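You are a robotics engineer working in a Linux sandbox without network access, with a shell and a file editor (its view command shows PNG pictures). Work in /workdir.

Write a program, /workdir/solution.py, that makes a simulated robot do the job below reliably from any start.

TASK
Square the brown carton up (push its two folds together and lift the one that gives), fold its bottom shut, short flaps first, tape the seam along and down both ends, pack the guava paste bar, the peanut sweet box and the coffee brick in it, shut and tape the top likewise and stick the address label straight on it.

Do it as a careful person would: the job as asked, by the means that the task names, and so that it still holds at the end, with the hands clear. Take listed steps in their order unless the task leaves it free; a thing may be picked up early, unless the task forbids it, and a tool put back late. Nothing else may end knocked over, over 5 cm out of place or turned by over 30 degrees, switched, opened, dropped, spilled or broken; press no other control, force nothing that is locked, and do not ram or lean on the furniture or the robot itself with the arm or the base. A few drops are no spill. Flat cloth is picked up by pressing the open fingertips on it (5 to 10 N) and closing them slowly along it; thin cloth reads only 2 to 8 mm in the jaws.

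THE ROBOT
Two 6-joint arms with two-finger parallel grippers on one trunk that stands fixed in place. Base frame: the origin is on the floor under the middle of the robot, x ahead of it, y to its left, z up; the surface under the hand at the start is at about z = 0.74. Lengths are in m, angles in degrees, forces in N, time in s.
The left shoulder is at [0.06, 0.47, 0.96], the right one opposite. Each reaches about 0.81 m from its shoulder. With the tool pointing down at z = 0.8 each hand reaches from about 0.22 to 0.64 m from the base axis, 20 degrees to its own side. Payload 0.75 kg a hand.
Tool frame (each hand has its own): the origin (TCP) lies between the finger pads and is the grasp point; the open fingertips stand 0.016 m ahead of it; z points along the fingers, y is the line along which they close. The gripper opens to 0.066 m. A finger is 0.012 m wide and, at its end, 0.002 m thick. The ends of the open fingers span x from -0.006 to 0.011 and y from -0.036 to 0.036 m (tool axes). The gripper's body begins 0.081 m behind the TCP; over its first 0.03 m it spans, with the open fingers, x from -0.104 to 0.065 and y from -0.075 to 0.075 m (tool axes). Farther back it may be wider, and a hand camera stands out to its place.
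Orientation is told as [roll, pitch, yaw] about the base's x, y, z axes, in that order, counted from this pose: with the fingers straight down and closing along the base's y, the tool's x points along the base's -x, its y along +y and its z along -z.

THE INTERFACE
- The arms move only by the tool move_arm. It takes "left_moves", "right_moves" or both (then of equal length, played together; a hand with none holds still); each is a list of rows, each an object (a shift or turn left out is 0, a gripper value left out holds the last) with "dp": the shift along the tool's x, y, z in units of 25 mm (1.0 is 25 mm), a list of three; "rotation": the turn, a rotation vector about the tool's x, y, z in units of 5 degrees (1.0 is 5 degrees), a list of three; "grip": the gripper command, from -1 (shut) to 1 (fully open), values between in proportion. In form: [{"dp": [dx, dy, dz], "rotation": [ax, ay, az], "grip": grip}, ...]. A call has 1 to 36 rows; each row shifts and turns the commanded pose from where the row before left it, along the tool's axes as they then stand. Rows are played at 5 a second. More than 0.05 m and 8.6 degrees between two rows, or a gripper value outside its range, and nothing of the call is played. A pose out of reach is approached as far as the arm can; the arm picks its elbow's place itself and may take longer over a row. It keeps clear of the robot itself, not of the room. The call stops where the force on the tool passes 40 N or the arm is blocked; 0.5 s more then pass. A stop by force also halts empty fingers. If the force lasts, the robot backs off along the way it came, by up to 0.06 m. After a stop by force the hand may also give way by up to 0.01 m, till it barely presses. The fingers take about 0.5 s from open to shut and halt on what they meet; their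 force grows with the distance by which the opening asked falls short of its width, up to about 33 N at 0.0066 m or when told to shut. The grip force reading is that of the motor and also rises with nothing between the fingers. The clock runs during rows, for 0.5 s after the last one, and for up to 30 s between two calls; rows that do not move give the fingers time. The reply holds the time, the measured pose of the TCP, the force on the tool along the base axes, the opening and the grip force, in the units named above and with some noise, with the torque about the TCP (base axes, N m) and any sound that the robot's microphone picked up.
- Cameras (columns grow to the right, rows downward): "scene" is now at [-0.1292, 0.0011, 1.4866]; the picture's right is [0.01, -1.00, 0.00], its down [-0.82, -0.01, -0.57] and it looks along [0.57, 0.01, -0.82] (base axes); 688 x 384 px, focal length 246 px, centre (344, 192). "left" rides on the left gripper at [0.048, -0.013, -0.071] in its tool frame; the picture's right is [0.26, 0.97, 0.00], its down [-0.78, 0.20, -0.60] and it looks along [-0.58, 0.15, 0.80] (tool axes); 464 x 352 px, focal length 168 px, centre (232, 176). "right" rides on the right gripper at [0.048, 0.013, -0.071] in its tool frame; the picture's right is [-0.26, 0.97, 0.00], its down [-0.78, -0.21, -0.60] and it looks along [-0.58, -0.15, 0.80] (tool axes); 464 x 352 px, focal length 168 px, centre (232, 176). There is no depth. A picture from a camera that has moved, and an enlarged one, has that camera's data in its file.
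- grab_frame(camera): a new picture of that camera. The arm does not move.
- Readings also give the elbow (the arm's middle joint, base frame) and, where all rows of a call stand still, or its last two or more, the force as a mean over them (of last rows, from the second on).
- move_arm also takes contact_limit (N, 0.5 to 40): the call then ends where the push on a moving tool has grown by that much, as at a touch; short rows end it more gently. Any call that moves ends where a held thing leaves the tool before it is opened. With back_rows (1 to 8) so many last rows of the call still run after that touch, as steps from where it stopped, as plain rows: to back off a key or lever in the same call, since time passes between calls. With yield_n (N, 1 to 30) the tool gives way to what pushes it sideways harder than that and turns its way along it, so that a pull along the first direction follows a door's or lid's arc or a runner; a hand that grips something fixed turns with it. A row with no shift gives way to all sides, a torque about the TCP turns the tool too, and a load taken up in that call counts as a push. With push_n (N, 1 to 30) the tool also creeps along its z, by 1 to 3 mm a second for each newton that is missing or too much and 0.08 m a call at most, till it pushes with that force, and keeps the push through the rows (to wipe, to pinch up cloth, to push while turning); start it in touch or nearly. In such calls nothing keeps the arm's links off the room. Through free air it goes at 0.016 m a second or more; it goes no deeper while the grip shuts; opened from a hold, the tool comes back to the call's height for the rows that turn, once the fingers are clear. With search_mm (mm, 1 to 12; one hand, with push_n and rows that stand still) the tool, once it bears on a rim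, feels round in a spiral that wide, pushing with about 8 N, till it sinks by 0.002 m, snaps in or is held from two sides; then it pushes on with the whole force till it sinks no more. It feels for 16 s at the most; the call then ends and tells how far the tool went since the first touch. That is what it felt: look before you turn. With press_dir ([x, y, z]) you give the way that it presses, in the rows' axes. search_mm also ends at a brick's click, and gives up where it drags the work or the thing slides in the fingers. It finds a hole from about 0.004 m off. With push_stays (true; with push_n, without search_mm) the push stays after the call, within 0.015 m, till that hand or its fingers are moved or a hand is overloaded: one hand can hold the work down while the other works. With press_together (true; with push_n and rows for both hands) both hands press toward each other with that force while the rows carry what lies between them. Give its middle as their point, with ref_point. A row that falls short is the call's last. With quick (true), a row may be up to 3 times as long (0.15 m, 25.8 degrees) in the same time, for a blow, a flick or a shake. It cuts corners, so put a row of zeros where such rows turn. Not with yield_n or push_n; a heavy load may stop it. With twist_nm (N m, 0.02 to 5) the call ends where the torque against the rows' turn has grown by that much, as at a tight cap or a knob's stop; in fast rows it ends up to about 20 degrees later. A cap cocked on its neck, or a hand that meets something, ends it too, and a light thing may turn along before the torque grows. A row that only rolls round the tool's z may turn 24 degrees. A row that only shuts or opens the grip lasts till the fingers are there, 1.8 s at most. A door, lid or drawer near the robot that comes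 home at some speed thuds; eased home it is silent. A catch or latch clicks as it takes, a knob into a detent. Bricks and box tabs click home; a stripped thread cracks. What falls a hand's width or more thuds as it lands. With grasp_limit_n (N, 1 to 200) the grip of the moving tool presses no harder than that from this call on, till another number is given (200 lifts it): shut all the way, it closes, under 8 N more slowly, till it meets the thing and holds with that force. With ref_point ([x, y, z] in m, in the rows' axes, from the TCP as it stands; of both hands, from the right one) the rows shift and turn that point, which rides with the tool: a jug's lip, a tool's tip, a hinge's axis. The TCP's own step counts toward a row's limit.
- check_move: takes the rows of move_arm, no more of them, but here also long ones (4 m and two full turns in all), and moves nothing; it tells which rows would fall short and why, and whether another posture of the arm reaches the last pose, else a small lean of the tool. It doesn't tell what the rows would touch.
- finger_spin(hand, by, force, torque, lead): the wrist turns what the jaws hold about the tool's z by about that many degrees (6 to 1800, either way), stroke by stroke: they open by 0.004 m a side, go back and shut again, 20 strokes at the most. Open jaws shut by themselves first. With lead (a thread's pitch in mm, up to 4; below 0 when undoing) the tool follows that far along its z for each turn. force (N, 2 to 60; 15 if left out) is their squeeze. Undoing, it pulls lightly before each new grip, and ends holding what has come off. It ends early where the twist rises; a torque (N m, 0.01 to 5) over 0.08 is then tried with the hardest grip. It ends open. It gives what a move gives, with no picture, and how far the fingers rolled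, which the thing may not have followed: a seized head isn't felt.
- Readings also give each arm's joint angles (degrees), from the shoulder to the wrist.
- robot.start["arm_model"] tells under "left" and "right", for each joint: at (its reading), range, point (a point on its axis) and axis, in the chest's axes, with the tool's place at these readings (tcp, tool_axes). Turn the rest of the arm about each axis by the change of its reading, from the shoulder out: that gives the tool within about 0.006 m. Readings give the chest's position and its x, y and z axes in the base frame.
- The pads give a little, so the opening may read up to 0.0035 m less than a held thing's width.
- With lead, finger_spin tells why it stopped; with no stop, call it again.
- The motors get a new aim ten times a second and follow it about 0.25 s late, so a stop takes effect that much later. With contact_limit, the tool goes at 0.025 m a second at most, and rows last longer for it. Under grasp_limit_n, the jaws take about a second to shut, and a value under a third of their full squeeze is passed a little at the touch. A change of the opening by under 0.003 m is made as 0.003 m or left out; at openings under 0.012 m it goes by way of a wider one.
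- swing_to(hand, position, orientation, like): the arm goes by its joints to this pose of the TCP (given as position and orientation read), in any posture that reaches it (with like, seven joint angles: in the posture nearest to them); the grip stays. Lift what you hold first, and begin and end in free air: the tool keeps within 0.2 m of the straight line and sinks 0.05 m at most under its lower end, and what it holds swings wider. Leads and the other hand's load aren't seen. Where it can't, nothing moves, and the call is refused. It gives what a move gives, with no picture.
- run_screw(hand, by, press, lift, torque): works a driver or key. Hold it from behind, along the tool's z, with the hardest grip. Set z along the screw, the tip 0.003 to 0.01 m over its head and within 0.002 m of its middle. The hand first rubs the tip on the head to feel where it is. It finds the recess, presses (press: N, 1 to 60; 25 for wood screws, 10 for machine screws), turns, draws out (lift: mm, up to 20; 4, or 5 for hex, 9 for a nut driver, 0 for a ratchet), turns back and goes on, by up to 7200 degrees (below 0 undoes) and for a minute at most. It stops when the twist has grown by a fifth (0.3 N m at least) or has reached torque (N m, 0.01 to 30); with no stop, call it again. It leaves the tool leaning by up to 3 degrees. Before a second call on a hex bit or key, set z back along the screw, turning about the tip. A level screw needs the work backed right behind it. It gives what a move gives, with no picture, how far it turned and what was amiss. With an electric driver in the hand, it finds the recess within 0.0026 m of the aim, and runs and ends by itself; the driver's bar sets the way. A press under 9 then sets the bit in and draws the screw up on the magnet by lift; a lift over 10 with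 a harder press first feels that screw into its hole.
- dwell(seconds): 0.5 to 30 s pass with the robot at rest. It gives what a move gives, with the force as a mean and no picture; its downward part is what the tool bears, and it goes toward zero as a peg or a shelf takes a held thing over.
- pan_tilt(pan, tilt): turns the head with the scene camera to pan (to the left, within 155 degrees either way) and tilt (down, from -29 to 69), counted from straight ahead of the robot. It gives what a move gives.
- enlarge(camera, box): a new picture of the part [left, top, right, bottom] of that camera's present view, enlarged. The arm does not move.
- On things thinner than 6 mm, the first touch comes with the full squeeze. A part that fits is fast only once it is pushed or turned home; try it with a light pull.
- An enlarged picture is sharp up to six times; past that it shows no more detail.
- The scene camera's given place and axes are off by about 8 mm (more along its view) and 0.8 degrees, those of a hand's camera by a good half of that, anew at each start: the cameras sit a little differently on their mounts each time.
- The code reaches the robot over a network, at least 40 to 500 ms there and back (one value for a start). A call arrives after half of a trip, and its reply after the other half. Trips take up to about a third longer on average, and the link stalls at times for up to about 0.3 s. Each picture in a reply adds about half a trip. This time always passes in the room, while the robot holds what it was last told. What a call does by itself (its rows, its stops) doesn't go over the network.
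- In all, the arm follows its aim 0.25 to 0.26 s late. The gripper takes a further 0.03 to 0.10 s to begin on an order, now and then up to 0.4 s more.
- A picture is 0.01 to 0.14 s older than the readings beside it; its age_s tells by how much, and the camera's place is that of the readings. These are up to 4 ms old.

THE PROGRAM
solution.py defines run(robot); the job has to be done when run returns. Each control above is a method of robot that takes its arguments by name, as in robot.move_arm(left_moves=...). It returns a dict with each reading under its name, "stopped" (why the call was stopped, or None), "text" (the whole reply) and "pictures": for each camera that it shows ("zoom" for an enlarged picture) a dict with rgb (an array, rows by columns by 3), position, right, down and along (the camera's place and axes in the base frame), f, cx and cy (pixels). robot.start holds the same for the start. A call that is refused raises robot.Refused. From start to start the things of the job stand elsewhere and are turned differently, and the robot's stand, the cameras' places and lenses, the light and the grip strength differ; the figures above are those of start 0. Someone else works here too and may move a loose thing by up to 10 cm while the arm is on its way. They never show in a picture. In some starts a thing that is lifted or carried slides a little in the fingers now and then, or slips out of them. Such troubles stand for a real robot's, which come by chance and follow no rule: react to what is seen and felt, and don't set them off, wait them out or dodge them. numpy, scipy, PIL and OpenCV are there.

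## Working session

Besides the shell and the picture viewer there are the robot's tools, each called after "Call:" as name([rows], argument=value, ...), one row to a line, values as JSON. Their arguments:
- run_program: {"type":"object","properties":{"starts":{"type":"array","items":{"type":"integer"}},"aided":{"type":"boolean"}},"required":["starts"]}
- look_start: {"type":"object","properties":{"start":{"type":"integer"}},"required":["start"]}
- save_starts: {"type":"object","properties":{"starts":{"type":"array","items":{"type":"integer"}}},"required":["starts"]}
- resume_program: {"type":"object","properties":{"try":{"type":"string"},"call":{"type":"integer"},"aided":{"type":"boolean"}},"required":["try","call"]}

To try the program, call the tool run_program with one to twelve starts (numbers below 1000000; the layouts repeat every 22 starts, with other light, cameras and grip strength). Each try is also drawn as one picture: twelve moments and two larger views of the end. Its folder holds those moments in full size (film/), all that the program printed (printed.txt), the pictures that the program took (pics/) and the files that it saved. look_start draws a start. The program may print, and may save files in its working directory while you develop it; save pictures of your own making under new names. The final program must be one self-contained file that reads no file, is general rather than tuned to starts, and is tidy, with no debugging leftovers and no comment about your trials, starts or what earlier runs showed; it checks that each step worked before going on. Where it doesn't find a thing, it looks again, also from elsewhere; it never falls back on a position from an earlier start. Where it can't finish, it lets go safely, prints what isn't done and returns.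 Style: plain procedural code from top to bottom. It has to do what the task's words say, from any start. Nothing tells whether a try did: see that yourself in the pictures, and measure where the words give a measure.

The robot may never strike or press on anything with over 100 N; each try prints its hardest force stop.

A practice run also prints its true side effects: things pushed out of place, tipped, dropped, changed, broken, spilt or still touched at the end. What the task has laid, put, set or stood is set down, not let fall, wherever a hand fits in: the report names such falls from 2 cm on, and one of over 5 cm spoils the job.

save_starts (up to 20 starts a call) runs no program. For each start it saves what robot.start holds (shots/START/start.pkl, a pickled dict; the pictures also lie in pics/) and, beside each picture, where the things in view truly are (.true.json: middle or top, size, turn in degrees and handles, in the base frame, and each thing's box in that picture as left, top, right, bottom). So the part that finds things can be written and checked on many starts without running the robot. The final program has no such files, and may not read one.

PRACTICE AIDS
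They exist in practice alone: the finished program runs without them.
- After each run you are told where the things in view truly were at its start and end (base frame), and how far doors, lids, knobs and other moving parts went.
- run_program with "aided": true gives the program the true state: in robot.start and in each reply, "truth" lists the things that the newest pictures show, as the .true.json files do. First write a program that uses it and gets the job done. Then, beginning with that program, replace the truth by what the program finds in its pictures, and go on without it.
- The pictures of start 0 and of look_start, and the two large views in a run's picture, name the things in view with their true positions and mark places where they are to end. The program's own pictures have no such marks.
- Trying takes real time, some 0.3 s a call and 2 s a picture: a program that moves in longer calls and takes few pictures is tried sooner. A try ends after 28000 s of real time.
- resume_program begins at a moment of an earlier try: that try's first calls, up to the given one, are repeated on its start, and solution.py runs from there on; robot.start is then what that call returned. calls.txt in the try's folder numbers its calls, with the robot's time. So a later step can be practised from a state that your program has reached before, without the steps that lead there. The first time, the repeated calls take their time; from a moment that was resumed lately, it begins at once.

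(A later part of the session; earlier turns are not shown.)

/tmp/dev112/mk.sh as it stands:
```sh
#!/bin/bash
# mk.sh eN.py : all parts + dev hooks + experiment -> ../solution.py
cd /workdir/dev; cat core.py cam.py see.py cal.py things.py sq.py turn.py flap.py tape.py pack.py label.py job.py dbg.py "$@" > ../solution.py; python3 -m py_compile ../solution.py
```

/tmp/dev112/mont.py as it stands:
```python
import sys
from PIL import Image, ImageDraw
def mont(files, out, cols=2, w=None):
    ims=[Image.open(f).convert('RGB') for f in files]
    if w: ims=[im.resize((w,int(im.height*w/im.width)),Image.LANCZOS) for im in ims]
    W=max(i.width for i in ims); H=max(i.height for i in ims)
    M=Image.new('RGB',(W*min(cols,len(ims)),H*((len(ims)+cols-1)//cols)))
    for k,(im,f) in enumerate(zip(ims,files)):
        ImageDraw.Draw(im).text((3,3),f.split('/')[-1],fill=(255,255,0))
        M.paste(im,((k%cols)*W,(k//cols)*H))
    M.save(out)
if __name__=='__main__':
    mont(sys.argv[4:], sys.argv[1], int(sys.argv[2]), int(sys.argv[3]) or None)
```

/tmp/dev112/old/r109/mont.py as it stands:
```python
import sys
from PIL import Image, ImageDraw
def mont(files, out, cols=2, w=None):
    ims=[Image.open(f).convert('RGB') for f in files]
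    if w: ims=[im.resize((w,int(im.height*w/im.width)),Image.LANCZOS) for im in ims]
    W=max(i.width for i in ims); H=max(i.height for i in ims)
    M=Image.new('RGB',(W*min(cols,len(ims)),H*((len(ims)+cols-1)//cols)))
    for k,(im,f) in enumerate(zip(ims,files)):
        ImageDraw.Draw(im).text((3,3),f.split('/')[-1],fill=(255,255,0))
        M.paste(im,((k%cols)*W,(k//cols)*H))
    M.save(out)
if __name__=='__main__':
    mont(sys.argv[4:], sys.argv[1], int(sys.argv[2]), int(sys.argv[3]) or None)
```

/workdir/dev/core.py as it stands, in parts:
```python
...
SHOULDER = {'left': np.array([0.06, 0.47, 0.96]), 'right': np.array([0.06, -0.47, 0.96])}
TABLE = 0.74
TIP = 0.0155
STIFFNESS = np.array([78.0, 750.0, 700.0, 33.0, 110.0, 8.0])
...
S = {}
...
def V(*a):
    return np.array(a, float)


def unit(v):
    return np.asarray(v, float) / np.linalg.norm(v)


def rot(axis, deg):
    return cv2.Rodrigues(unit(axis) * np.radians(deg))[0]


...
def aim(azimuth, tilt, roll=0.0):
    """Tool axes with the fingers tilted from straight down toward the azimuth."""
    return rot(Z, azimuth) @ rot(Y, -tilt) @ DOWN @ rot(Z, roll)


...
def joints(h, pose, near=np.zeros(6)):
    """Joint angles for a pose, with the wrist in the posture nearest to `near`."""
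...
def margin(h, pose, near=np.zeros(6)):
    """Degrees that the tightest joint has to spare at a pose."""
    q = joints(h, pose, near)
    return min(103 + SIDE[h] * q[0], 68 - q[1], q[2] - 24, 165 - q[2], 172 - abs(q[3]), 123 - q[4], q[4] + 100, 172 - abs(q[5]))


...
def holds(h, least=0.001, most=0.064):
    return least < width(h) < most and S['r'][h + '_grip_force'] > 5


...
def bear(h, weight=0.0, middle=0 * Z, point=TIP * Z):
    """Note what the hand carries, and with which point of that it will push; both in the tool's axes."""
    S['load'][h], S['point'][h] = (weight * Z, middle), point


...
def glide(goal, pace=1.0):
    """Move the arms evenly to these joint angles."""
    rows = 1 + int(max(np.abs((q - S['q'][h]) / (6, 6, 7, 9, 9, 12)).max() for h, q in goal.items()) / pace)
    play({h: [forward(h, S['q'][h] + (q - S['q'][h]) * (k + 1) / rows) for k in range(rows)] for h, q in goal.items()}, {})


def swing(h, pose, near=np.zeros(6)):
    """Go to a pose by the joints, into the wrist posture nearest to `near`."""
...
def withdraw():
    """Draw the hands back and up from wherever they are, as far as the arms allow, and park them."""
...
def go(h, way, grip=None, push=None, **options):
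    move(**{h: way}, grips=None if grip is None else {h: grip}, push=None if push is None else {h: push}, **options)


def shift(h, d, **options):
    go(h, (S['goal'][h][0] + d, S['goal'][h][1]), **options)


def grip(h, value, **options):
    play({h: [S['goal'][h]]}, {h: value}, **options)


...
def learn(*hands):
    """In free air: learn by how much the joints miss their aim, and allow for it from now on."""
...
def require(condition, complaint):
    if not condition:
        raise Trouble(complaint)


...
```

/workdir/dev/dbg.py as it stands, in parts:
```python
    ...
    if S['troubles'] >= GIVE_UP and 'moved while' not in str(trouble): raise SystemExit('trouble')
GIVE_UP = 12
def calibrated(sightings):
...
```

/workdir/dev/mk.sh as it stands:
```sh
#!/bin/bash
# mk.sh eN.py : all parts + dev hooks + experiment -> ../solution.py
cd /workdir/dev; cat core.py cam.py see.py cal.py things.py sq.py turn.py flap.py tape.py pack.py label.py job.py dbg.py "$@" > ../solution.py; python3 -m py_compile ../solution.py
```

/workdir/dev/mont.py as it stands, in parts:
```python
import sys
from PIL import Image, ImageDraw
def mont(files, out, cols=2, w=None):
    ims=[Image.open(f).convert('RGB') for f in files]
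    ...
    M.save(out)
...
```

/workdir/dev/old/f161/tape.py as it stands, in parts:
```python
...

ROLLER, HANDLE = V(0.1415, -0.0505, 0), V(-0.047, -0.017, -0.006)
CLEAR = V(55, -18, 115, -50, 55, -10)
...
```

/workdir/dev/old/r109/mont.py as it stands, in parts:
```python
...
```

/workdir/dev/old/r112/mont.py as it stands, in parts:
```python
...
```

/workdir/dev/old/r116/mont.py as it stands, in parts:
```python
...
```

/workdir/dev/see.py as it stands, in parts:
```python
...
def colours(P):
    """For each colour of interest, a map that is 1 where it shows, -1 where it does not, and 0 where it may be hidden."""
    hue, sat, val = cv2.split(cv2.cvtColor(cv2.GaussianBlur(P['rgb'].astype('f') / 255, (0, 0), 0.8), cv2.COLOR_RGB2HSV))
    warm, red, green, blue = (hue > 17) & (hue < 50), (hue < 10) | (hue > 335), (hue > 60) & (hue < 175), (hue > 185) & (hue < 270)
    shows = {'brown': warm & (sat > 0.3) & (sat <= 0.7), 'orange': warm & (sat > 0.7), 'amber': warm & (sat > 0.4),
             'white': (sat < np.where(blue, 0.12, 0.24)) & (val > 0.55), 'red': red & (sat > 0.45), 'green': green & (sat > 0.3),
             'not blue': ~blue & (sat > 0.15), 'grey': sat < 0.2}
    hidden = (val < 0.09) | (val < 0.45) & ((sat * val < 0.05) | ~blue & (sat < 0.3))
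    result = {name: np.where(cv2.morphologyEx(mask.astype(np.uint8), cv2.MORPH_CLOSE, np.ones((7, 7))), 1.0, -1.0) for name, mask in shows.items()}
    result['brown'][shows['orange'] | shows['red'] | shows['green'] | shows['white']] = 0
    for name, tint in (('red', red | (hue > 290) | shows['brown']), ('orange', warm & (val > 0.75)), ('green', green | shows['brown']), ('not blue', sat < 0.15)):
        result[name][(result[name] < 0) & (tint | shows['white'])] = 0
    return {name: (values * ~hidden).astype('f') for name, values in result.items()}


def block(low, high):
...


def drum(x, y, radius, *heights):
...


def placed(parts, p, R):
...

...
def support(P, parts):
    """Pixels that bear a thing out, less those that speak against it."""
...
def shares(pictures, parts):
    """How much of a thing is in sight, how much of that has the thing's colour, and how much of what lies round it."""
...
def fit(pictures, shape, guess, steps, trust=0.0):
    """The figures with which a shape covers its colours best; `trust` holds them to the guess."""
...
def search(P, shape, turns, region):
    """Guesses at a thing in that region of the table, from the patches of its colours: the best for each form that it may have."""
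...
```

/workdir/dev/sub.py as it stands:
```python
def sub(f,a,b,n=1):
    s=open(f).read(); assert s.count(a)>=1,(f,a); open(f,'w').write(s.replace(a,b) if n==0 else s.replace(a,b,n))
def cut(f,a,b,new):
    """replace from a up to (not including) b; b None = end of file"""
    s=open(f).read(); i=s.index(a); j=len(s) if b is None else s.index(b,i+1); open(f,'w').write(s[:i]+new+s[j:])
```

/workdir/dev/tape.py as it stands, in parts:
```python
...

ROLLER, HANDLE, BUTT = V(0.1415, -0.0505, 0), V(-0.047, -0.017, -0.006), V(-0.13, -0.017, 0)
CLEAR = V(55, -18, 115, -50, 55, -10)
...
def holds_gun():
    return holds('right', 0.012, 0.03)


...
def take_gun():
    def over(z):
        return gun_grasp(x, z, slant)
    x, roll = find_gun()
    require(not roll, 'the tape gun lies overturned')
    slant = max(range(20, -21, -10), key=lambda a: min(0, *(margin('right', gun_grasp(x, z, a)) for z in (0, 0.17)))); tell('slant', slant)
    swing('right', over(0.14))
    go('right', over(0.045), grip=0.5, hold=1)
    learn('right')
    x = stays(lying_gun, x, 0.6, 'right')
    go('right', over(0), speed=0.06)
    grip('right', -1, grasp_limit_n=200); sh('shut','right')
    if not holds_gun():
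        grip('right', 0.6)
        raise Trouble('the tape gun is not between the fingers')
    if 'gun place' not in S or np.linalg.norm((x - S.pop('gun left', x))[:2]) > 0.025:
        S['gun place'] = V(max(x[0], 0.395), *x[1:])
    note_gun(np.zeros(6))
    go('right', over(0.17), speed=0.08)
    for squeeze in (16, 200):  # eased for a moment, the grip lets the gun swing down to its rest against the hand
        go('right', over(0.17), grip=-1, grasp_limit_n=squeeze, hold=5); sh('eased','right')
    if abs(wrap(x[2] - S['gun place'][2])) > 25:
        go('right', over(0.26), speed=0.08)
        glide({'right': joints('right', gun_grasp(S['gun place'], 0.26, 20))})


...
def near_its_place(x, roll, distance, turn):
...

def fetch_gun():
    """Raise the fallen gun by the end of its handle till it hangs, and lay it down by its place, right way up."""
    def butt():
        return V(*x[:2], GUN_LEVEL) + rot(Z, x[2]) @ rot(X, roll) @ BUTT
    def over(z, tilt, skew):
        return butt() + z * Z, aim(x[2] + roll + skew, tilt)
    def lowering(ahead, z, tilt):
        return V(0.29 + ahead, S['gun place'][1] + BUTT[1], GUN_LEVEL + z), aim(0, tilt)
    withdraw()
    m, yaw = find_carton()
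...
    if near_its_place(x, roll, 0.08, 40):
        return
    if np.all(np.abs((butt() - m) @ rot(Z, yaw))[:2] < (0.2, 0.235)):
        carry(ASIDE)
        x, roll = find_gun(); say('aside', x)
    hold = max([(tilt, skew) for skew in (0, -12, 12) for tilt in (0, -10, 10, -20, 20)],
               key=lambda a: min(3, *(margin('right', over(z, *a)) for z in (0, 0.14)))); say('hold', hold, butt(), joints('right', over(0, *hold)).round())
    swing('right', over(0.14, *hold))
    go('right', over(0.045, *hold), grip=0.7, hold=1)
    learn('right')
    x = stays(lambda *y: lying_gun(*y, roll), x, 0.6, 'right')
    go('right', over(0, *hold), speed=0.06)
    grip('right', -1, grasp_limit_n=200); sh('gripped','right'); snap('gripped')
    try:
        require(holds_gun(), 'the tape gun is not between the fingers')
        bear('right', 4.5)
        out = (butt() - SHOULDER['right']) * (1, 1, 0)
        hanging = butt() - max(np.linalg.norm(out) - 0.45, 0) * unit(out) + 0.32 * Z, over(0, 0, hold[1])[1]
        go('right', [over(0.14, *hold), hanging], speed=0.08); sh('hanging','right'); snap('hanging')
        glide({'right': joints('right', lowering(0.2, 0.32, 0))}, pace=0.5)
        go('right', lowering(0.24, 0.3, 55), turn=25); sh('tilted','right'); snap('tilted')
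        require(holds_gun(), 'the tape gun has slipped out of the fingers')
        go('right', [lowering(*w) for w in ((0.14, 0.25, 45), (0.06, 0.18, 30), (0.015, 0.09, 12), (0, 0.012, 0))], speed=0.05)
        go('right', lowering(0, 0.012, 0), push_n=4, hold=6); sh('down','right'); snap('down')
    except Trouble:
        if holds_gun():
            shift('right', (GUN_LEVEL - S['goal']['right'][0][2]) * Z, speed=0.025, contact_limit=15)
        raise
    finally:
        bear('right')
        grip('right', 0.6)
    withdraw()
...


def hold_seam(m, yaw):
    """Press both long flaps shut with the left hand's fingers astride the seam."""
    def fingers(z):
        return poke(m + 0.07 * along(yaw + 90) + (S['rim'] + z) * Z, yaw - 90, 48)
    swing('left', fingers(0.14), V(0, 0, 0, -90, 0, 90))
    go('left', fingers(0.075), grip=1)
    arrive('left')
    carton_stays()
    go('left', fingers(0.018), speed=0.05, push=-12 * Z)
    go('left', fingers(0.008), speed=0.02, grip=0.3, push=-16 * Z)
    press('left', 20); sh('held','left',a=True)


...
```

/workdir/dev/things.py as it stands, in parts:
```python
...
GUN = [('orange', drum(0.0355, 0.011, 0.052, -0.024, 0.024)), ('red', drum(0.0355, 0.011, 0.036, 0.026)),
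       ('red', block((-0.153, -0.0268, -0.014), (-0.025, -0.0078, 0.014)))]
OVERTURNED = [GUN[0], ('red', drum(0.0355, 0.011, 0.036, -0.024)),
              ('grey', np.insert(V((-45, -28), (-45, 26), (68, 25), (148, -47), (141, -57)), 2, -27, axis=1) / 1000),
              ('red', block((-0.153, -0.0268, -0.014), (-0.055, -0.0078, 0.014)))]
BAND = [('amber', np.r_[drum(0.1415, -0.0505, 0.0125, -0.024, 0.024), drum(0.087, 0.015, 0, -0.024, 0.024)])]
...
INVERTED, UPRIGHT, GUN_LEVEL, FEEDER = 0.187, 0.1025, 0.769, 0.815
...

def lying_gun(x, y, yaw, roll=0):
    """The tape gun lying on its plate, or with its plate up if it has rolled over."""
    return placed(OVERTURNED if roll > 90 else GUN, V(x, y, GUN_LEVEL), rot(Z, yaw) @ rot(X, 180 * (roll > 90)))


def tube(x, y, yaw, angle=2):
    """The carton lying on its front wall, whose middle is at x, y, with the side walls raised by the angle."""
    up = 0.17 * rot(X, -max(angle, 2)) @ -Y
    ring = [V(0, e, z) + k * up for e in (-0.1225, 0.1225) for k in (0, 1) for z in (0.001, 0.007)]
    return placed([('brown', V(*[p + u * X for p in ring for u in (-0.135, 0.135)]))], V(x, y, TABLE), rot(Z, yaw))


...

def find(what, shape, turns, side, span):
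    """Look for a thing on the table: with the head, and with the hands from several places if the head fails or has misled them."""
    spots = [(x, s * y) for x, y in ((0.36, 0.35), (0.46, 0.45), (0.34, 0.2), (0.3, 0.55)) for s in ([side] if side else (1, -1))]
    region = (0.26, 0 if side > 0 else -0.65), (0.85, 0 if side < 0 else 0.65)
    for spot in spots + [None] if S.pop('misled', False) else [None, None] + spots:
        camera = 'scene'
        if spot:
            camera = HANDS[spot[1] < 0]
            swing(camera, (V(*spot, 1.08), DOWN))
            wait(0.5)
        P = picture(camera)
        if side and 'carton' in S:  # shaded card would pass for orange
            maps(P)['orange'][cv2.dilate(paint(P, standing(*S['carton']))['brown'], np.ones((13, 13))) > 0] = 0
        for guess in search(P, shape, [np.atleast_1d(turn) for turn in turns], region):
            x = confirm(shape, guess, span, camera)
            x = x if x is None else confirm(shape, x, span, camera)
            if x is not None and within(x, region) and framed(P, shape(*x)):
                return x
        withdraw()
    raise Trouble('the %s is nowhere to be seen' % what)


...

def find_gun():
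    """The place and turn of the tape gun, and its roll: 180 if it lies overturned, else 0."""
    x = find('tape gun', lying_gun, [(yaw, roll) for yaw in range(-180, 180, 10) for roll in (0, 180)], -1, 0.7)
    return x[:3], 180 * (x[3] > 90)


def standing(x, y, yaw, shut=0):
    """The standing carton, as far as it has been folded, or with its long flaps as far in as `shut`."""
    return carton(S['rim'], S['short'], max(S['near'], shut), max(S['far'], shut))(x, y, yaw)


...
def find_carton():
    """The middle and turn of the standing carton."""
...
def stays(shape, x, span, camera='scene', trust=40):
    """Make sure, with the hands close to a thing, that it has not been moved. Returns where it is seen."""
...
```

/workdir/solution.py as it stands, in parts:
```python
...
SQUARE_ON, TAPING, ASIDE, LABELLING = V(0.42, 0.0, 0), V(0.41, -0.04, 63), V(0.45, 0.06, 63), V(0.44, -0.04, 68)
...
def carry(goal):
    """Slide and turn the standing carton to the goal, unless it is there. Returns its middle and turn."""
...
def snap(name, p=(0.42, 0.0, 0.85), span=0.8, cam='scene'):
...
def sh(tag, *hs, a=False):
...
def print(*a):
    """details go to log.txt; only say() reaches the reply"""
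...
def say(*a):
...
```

```bash
cd /workdir/dev; ls ../runs/167_start0/*.png ../runs/167_start5/*.png | xargs -n1 basename | tr '\n' ' '; python3 mont.py /tmp/m.png 3 640 ../runs/167_start0/*gripped.png $(ls ../runs/167_start0/*stays_red4.png | head -1) $(ls ../runs/167_start0/*trouble.png | sed -n 5p) ../runs/167_start5/*gripped.png ../runs/167_start5/*hanging.png ../runs/167_start5/*tilted.png
```

```text
film.png s01_table.png s02_trouble.png s03_table.png s04_trouble.png s05_table.png s06_trouble.png s07_table.png s08_stand.png s09_stays_red3.png s10_dropped.png s11_trouble.png s12_stays_red4.png s13_gripped.png s14_trouble.png s15_poor_red4.png s16_poor_notblue4.png s17_trouble.png s18_poor_red4.png s19_poor_red4.png s20_poor_red4.png s21_poor_notblue4.png s22_trouble.png s23_poor_red4.png s24_poor_red4.png s25_poor_red4.png s26_poor_notblue4.png s27_trouble.png s28_poor_red4.png s29_poor_red4.png s30_poor_red4.png s31_poor_notblue4.png film.png s01_table.png s02_stand.png s03_stays_red3.png s04_dropped.png s05_trouble.png s06_stays_red4.png s07_gripped.png s08_hanging.png s09_tilted.png s10_down.png s11_stays_red3.png s12_fit.png s13_fit.png s14_taped.png s15_far.png s16_end.png 
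```

View /tmp/m.png

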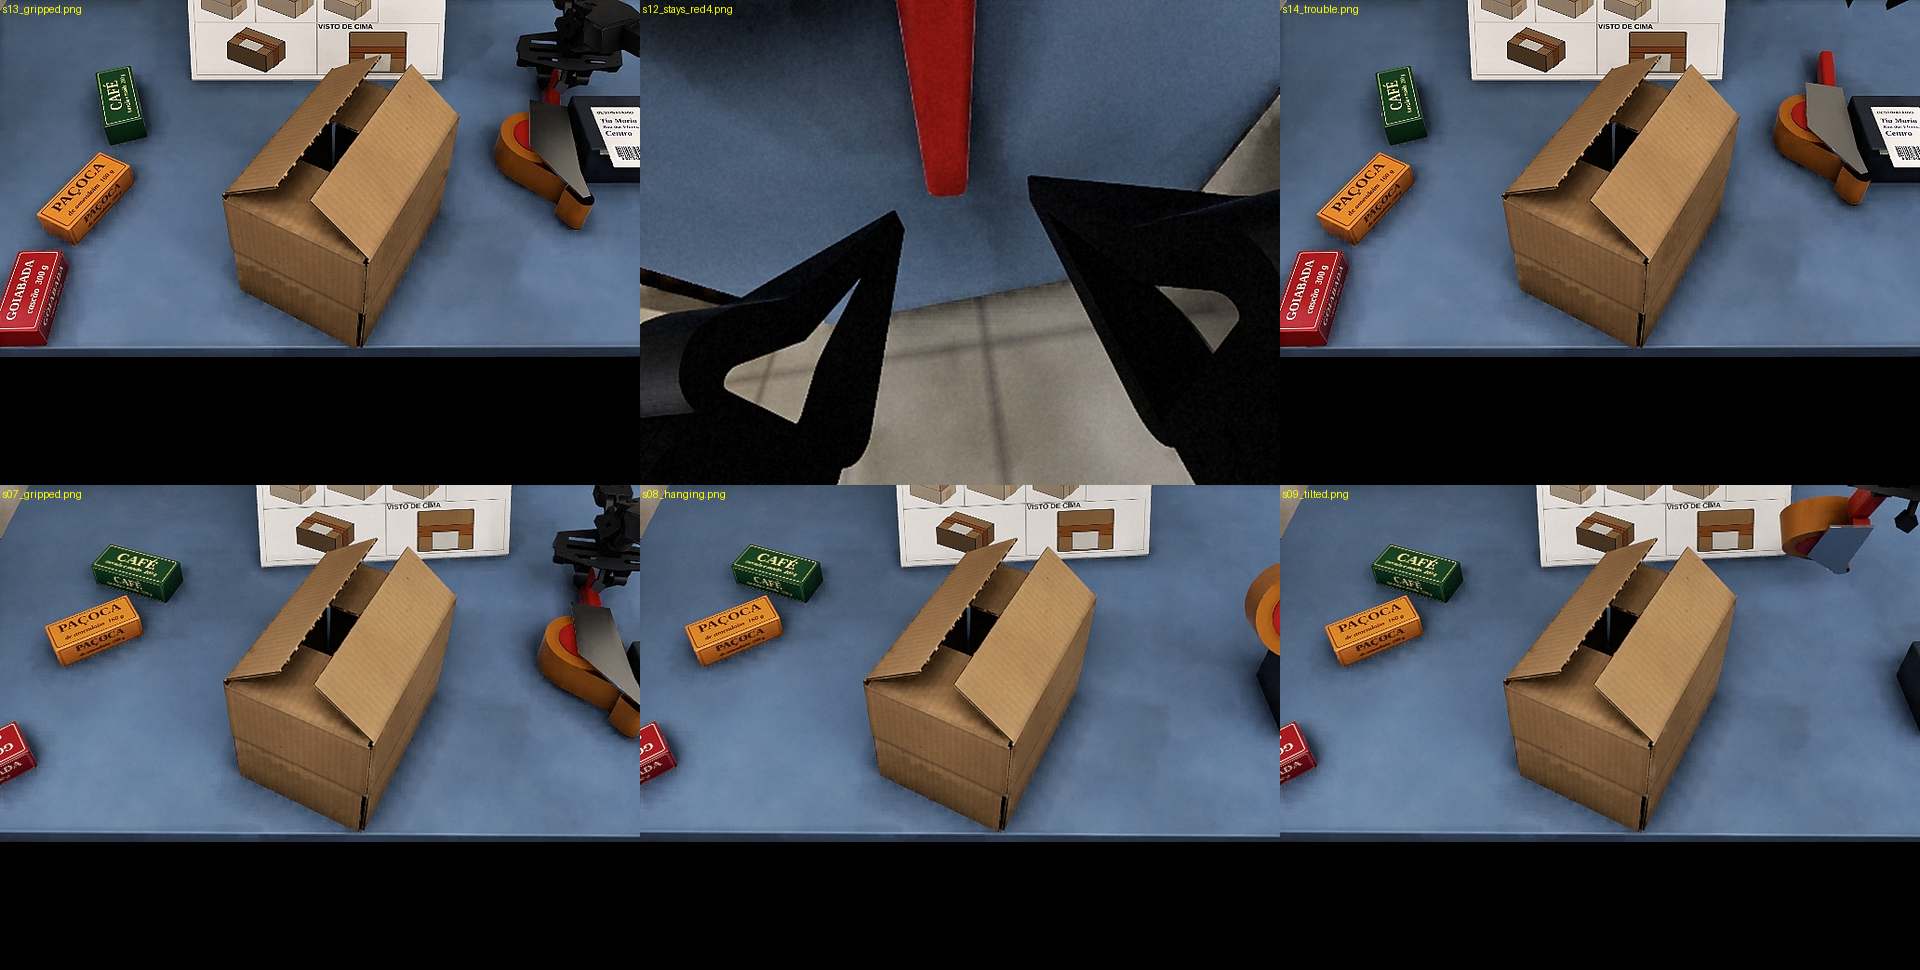

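```bash
cd /workdir/dev; cp tape.py /tmp/tape167.py; cp things.py /tmp/things167.py; cp see.py /tmp/see167.py
python3 - <<'E'
from sub import *
sub('see.py',"'grey': sat < 0.2}","'grey': (sat < 0.2) & (val < 0.8)}")
sub('core.py',"TABLE = 0.74\n","HEAD = np.array([-0.13, 0.0, 1.49])\nTABLE = 0.74\n")
sub('things.py',"OVERTURNED = [GUN[0], ('red', drum(0.0355, 0.011, 0.036, -0.024)),\n              ('grey'","GUN_BACK = [GUN[0], ('red', drum(0.0355, 0.011, 0.036, -0.024)),\n            ('grey'")
sub('things.py',"              ('red', block((-0.153, -0.0268, -0.014), (-0.055","            ('red', block((-0.153, -0.0268, -0.014), (-0.055")
cut('things.py','def lying_gun(','def tube(','''def gun_rest(x, y, yaw, roll=0):
    """The origin and axes of the tape gun, lying on its plate or rolled from there by quarter turns."""
    quarters = round(roll / 90) % 4
    rise, pitch = ((0, 0), (0.016, 7), (0, 0), (0.02, 22))[quarters]
    return V(x, y, GUN_LEVEL + rise), rot(Z, yaw) @ rot(Y, -pitch) @ rot(X, 90 * quarters)


def lying_gun(*x):
    p, R = gun_rest(*x)
    return placed(GUN if R[:, 2] @ (HEAD - p) > 0 else GUN_BACK, p, R)


''')
cut('things.py','def find_gun(','def standing(','''def find_gun():
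    """The place and turn of the tape gun, and its roll, which is 0 if it lies right way up."""
    turns = [(yaw, roll) for yaw in range(-180, 180, 10) for roll in range(0, 360, 90)]
    x = find('tape gun', lying_gun, turns, -1, 0.7, ((0.26, -0.65), (0.7, 0.12)))
    return x[:3], round(x[3] / 90) % 4 * 90


''')
sub('things.py',"def find(what, shape, turns, side, span):","def find(what, shape, turns, side, span, region=None):")
sub('things.py',"    region = (0.26, 0 if side > 0 else -0.65), (0.85, 0 if side < 0 else 0.65)","    region = region or ((0.26, 0 if side > 0 else -0.65), (0.85, 0 if side < 0 else 0.65))")
sub('tape.py',"ROLLER, HANDLE, BUTT = V(0.1415, -0.0505, 0), V(-0.047, -0.017, -0.006), V(-0.13, -0.017, 0)","ROLLER, HANDLE = V(0.1415, -0.0505, 0), V(-0.047, -0.017, -0.006)")
sub('tape.py',"holds('right', 0.012, 0.03)","holds('right', 0.012, 0.035)")
sub('tape.py',"'the tape gun lies overturned'","'the tape gun has fallen over'")
cut('tape.py','def fetch_gun(','def hold_seam(','''def fetch_gun():
    """Raise the fallen gun by its handle till it hangs, and lay it down by its place, right way up."""
    def over(z, behind, tilt, skew):
        p, R = gun_rest(*x, roll)
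        p = np.maximum(p + R @ V(-behind, HANDLE[1], 0), (-1, -1, TABLE + 0.02))
        return p + z * Z, aim(x[2] + 180 * (roll in (90, 180)) + skew, tilt)
    def lowering(ahead, z, tilt, lean=0):
        return V(0.42 - hold[0] + ahead, S['gun place'][1] + HANDLE[1], GUN_LEVEL + z), rot(X, lean) @ aim(0, tilt)
    withdraw()
    m, yaw = find_carton()
    x, roll = find_gun(); say('fetch', x, roll)
    if near_its_place(x, roll, 0.08, 40):
        return
    if np.all(np.abs((over(0, 0.125, 0, 0)[0] - m) @ rot(Z, yaw))[:2] < (0.2, 0.235)):
        carry(ASIDE)
        x, roll = find_gun(); say('aside', x, roll)
    hold = max([(behind, tilt, skew) for skew in (0, -12, 12) for behind in (0.125, 0.105, 0.09) for tilt in (0, -10, 10, -20, 20, 28)],
               key=lambda a: min(1, *(margin('right', over(z, *a)) for z in (0, 0.12)))); say('hold', hold, over(0, *hold)[0], joints('right', over(0, *hold)).round())
    swing('right', over(0.12, *hold))
    go('right', over(0.045, *hold), grip=0.8, hold=1)
    learn('right')
    x = stays(lambda *y: lying_gun(*y, roll), x, 0.6, 'right')
    go('right', over(0, *hold), speed=0.06)
    grip('right', -1, grasp_limit_n=200); sh('gripped','right'); snap('gripped')
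    try:
        require(holds_gun(), 'the tape gun is not between the fingers')
        bear('right', 4.5)
        p, R = over(0.32, hold[0], 0, hold[2])
        out = (p - SHOULDER['right']) * (1, 1, 0)
        go('right', [over(0.12, *hold), (p - max(np.linalg.norm(out) - 0.45, 0) * unit(out), R)], speed=0.08); sh('hanging','right'); snap('hanging')
        glide({'right': joints('right', lowering(0.2, 0.32, 0))}, pace=0.5)
        go('right', lowering(0.24, 0.3, 55), turn=25); sh('tilted','right'); snap('tilted')
        require(holds_gun(), 'the tape gun has slipped out of the fingers')
        go('right', [lowering(*w) for w in ((0.14, 0.25, 45), (0.06, 0.18, 30), (0.015, 0.09, 12), (0, 0.012, 0))], speed=0.05)
        if roll % 180:  # it comes down on its edge, and has to be leant over toward its plate
            go('right', lowering(0, 0.015, 0, 42), turn=20)
        else:
            go('right', lowering(0, 0.012, 0), push_n=4, hold=6)
        pass; sh('down','right'); snap('down')
    except Trouble:
        if holds_gun():
            shift('right', (GUN_LEVEL - S['goal']['right'][0][2]) * Z, contact_limit=15)
        raise
    finally:
        bear('right')
        grip('right', 0.6)
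    withdraw()
    require(near_its_place(*find_gun(), 0.2, 40), 'the tape gun does not lie right way up')


''')
E
./mk.sh x14.py
cat > k95.py <<'E'
import sys,json,glob; sys.path.insert(0,'/workdir')
import solution as so, time
from solution import *
def load(f):
    j=json.load(open(f[:-4]+'.json')); j['rgb']=cv2.imread(f)[...,::-1]
    return {'rgb':np.ascontiguousarray(j['rgb']),'f':j['f'],'middle':V(j['cx'],j['cy'])-0.5,'eye':V(*j['position']),'C':np.stack([j['right'],j['down'],j['along']],1)}
turns=[V(yaw,roll) for yaw in range(-180,180,10) for roll in range(0,360,90)]
for d in sys.argv[1:]:
    f=sorted(glob.glob(d+'/pics/*_scene.png'),key=lambda f:int(f.split('/')[-1].split('_')[0]))[-1]
    P=load(f); Q=load(glob.glob(d+'/*_end.png')[0]) if 0 else P; t=time.process_time()
    gs=list(search(P,lying_gun,turns,((0.26,-0.65),(0.7,0.12)))); builtins.print(f, round(time.process_time()-t,2))
    for g in gs:
        x=fit([Q],lying_gun,g,V(0.008,0.008,4,8))
        builtins.print('  ',g.round(3),round(support(P,lying_gun(*g))),x.round(3),np.round(shares([Q],lying_gun(*x)),2))
E
python3 k95.py ../runs/167_start{0,1,3,4,6} ../runs/161_start5005;  for s in 0 3 4 6; do grep -h "^STEP 5\|CAL" ../runs/167_start$s/log.txt | cut -c1-90; done; cat res.sh
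```

```text
../runs/167_start0/pics/334_scene.png 0.22
   [  0.625  -0.32  170.    180.   ] 452 [  0.621  -0.324 172.771 187.587] [0.82 0.86 0.06]
   [   0.625   -0.356 -180.     270.   ] 81 [   0.596   -0.343 -181.335  289.099] [0.56 0.71 0.1 ]
   [  0.639  -0.325 150.      0.   ] -7 [  0.621  -0.315 151.434  10.998] [0.7  0.64 0.03]
   [  0.645  -0.327 160.     90.   ] -104 [  0.587  -0.305 159.829 101.199] [0.69 0.56 0.05]
../runs/167_start1/pics/317_scene.png 0.36
   [ 0.5   -0.325  0.     0.   ] 515 [ 0.5   -0.325 -0.071  2.211] [0.93 0.81 0.  ]
   [  0.429  -0.013 -10.     90.   ] 236 [ 0.429 -0.023 -9.894 85.447] [0.39 0.97 0.24]
   [  0.497  -0.326  10.    270.   ] 233 [  0.49   -0.33    8.697 281.149] [0.88 0.66 0.01]
   [  0.511  -0.377 -10.    180.   ] -95 [  0.514  -0.381  -8.976 182.972] [0.7  0.45 0.09]
../runs/167_start3/pics/252_scene.png 0.25
   [  0.606  -0.352 170.    180.   ] 408 [  0.603  -0.36  174.691 184.402] [0.83 0.87 0.07]
   [  0.62   -0.357 150.      0.   ] 101 [  0.601  -0.351 153.378   4.191] [0.61 0.76 0.03]
   [   0.606   -0.388 -180.     270.   ] 76 [   0.587   -0.38  -181.919  281.565] [0.67 0.67 0.13]
   [  0.626  -0.36  160.     90.   ] -42 [  0.572  -0.347 160.117 129.166] [0.54 0.72 0.07]
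../runs/167_start4/pics/366_scene.png 0.25
   [  0.419  -0.205  40.    270.   ] 1064 [  0.416  -0.202  41.877 274.521] [0.98 0.93 0.04]
   [ 0.421 -0.203 30.     0.   ] 396 [ 0.413 -0.198 32.54   8.195] [0.94 0.67 0.04]
   [ 0.426 -0.19  50.    90.   ] 239 [  0.418  -0.191  49.147 102.   ] [0.91 0.63 0.05]
   [  0.456  -0.243  20.    180.   ] -236 [  0.461  -0.241  20.855 184.754] [0.98 0.44 0.09]
../runs/167_start6/pics/418_scene.png 0.33
   [  0.48    0.049  60.    180.   ] 444 [  0.469   0.044  63.73  191.574] [0.93 0.7  0.03]
   [  0.427   0.056  80.    270.   ] 194 [  0.434   0.066  79.135 261.487] [0.45 0.66 0.04]
   [ 0.471  0.039 40.     0.   ] 147 [ 0.476  0.044 43.995 -4.249] [0.57 0.63 0.  ]
   [ 0.489  0.045 50.    90.   ] 107 [  0.484   0.031  50.826 112.474] [0.83 0.57 0.05]
../runs/161_start5005/pics/407_scene.png 0.18
   [  0.278  -0.167 -20.     90.   ] -114 [  0.275  -0.163 -14.89   83.135] [0.64 0.43 0.11]
   [  0.28   -0.168 -20.    270.   ] -231 [  0.275  -0.163 -22.017 276.453] [0.65 0.36 0.07]
   [  0.322  -0.155 -10.    180.   ] -239 [  0.331  -0.135 -30.477 183.77 ] [0.76 0.8  0.02]
   [  0.308  -0.149 -30.      0.   ] -328 [  0.31   -0.156 -18.538  -3.193] [0.68 0.34 0.04]
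sightings 14 CAL [{'left': [0.092, -0.0896, 0.3409, -0.6801, -2.1537, 2.9187], 'right': [-
STEP 5 #260 379s taping the bottom [[0.40128224103121474, -0.03423605858142809, 61.0112717
sightings 14 CAL [{'left': [0.7968, -0.0418, 0.0807, -1.1793, 0.1102, -1.9878], 'right': [
STEP 5 #199 331s taping the bottom [[0.4031855803579502, -0.03507025500045518, 61.07263519
sightings 14 CAL [{'left': [0.9089, -0.31, 0.1225, -1.8818, 1.3682, -1.7067], 'right': [-1
STEP 5 #180 270s taping the bottom [[0.4059238333177463, -0.035696564726800196, 59.9675454
sightings 14 CAL [{'left': [-0.8889, -0.0904, -0.4242, 0.9362, -1.8, -0.8313], 'right': [-
STEP 5 #232 306s taping the bottom [[0.4015164590802137, -0.033150544242153815, 62.0238322
#!/bin/bash
# res.sh 'python body' run:start:step ... : build a solution that resumes at the beginning of those steps
cd /workdir/dev; body="$1"; shift
python3 - "$body" "$@" > e_res.py <<'P'
import sys,re
print('RES=[')
for a in sys.argv[2:]:
    run,start,step=a.split(':'); log=open(f'../runs/{run}_start{start}/log.txt').read()
    cal=re.findall(r'CAL (.*)',log)[-1]; m=re.findall(r'STEP %s #(\d+) (\d+)s[^\[\n]*(\[.*\])?'%step,log)[0]
    print('(%s,%s,%r,%s),'%(m[1],step,cal,m[2])); print(f'{run}_start{start} call {m[0]} ({m[1]} s)',file=sys.stderr)
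print(''']
def main(robot):
    t,step,cal,c=min(RES,key=lambda r:abs(r[0]-S['r']['clock'])); recall(cal); print('sightings CAL',cal); S['calls']=int(CALL) if 'CALL' in globals() else 0
    S.update(zip(('carton','rim','short','near','far','gun place'),[np.array(v) if isinstance(v,list) else v for v in c]))''')
print('    '+sys.argv[1].replace('\n','\n    '))
P
./mk.sh $EXTRA e_res.py
```

```bash
cd /workdir/dev; sed -i 's/^GIVE_UP = 12/GIVE_UP = 12/' dbg.py; ./mk.sh x14.py
```

```text
(no output)
```

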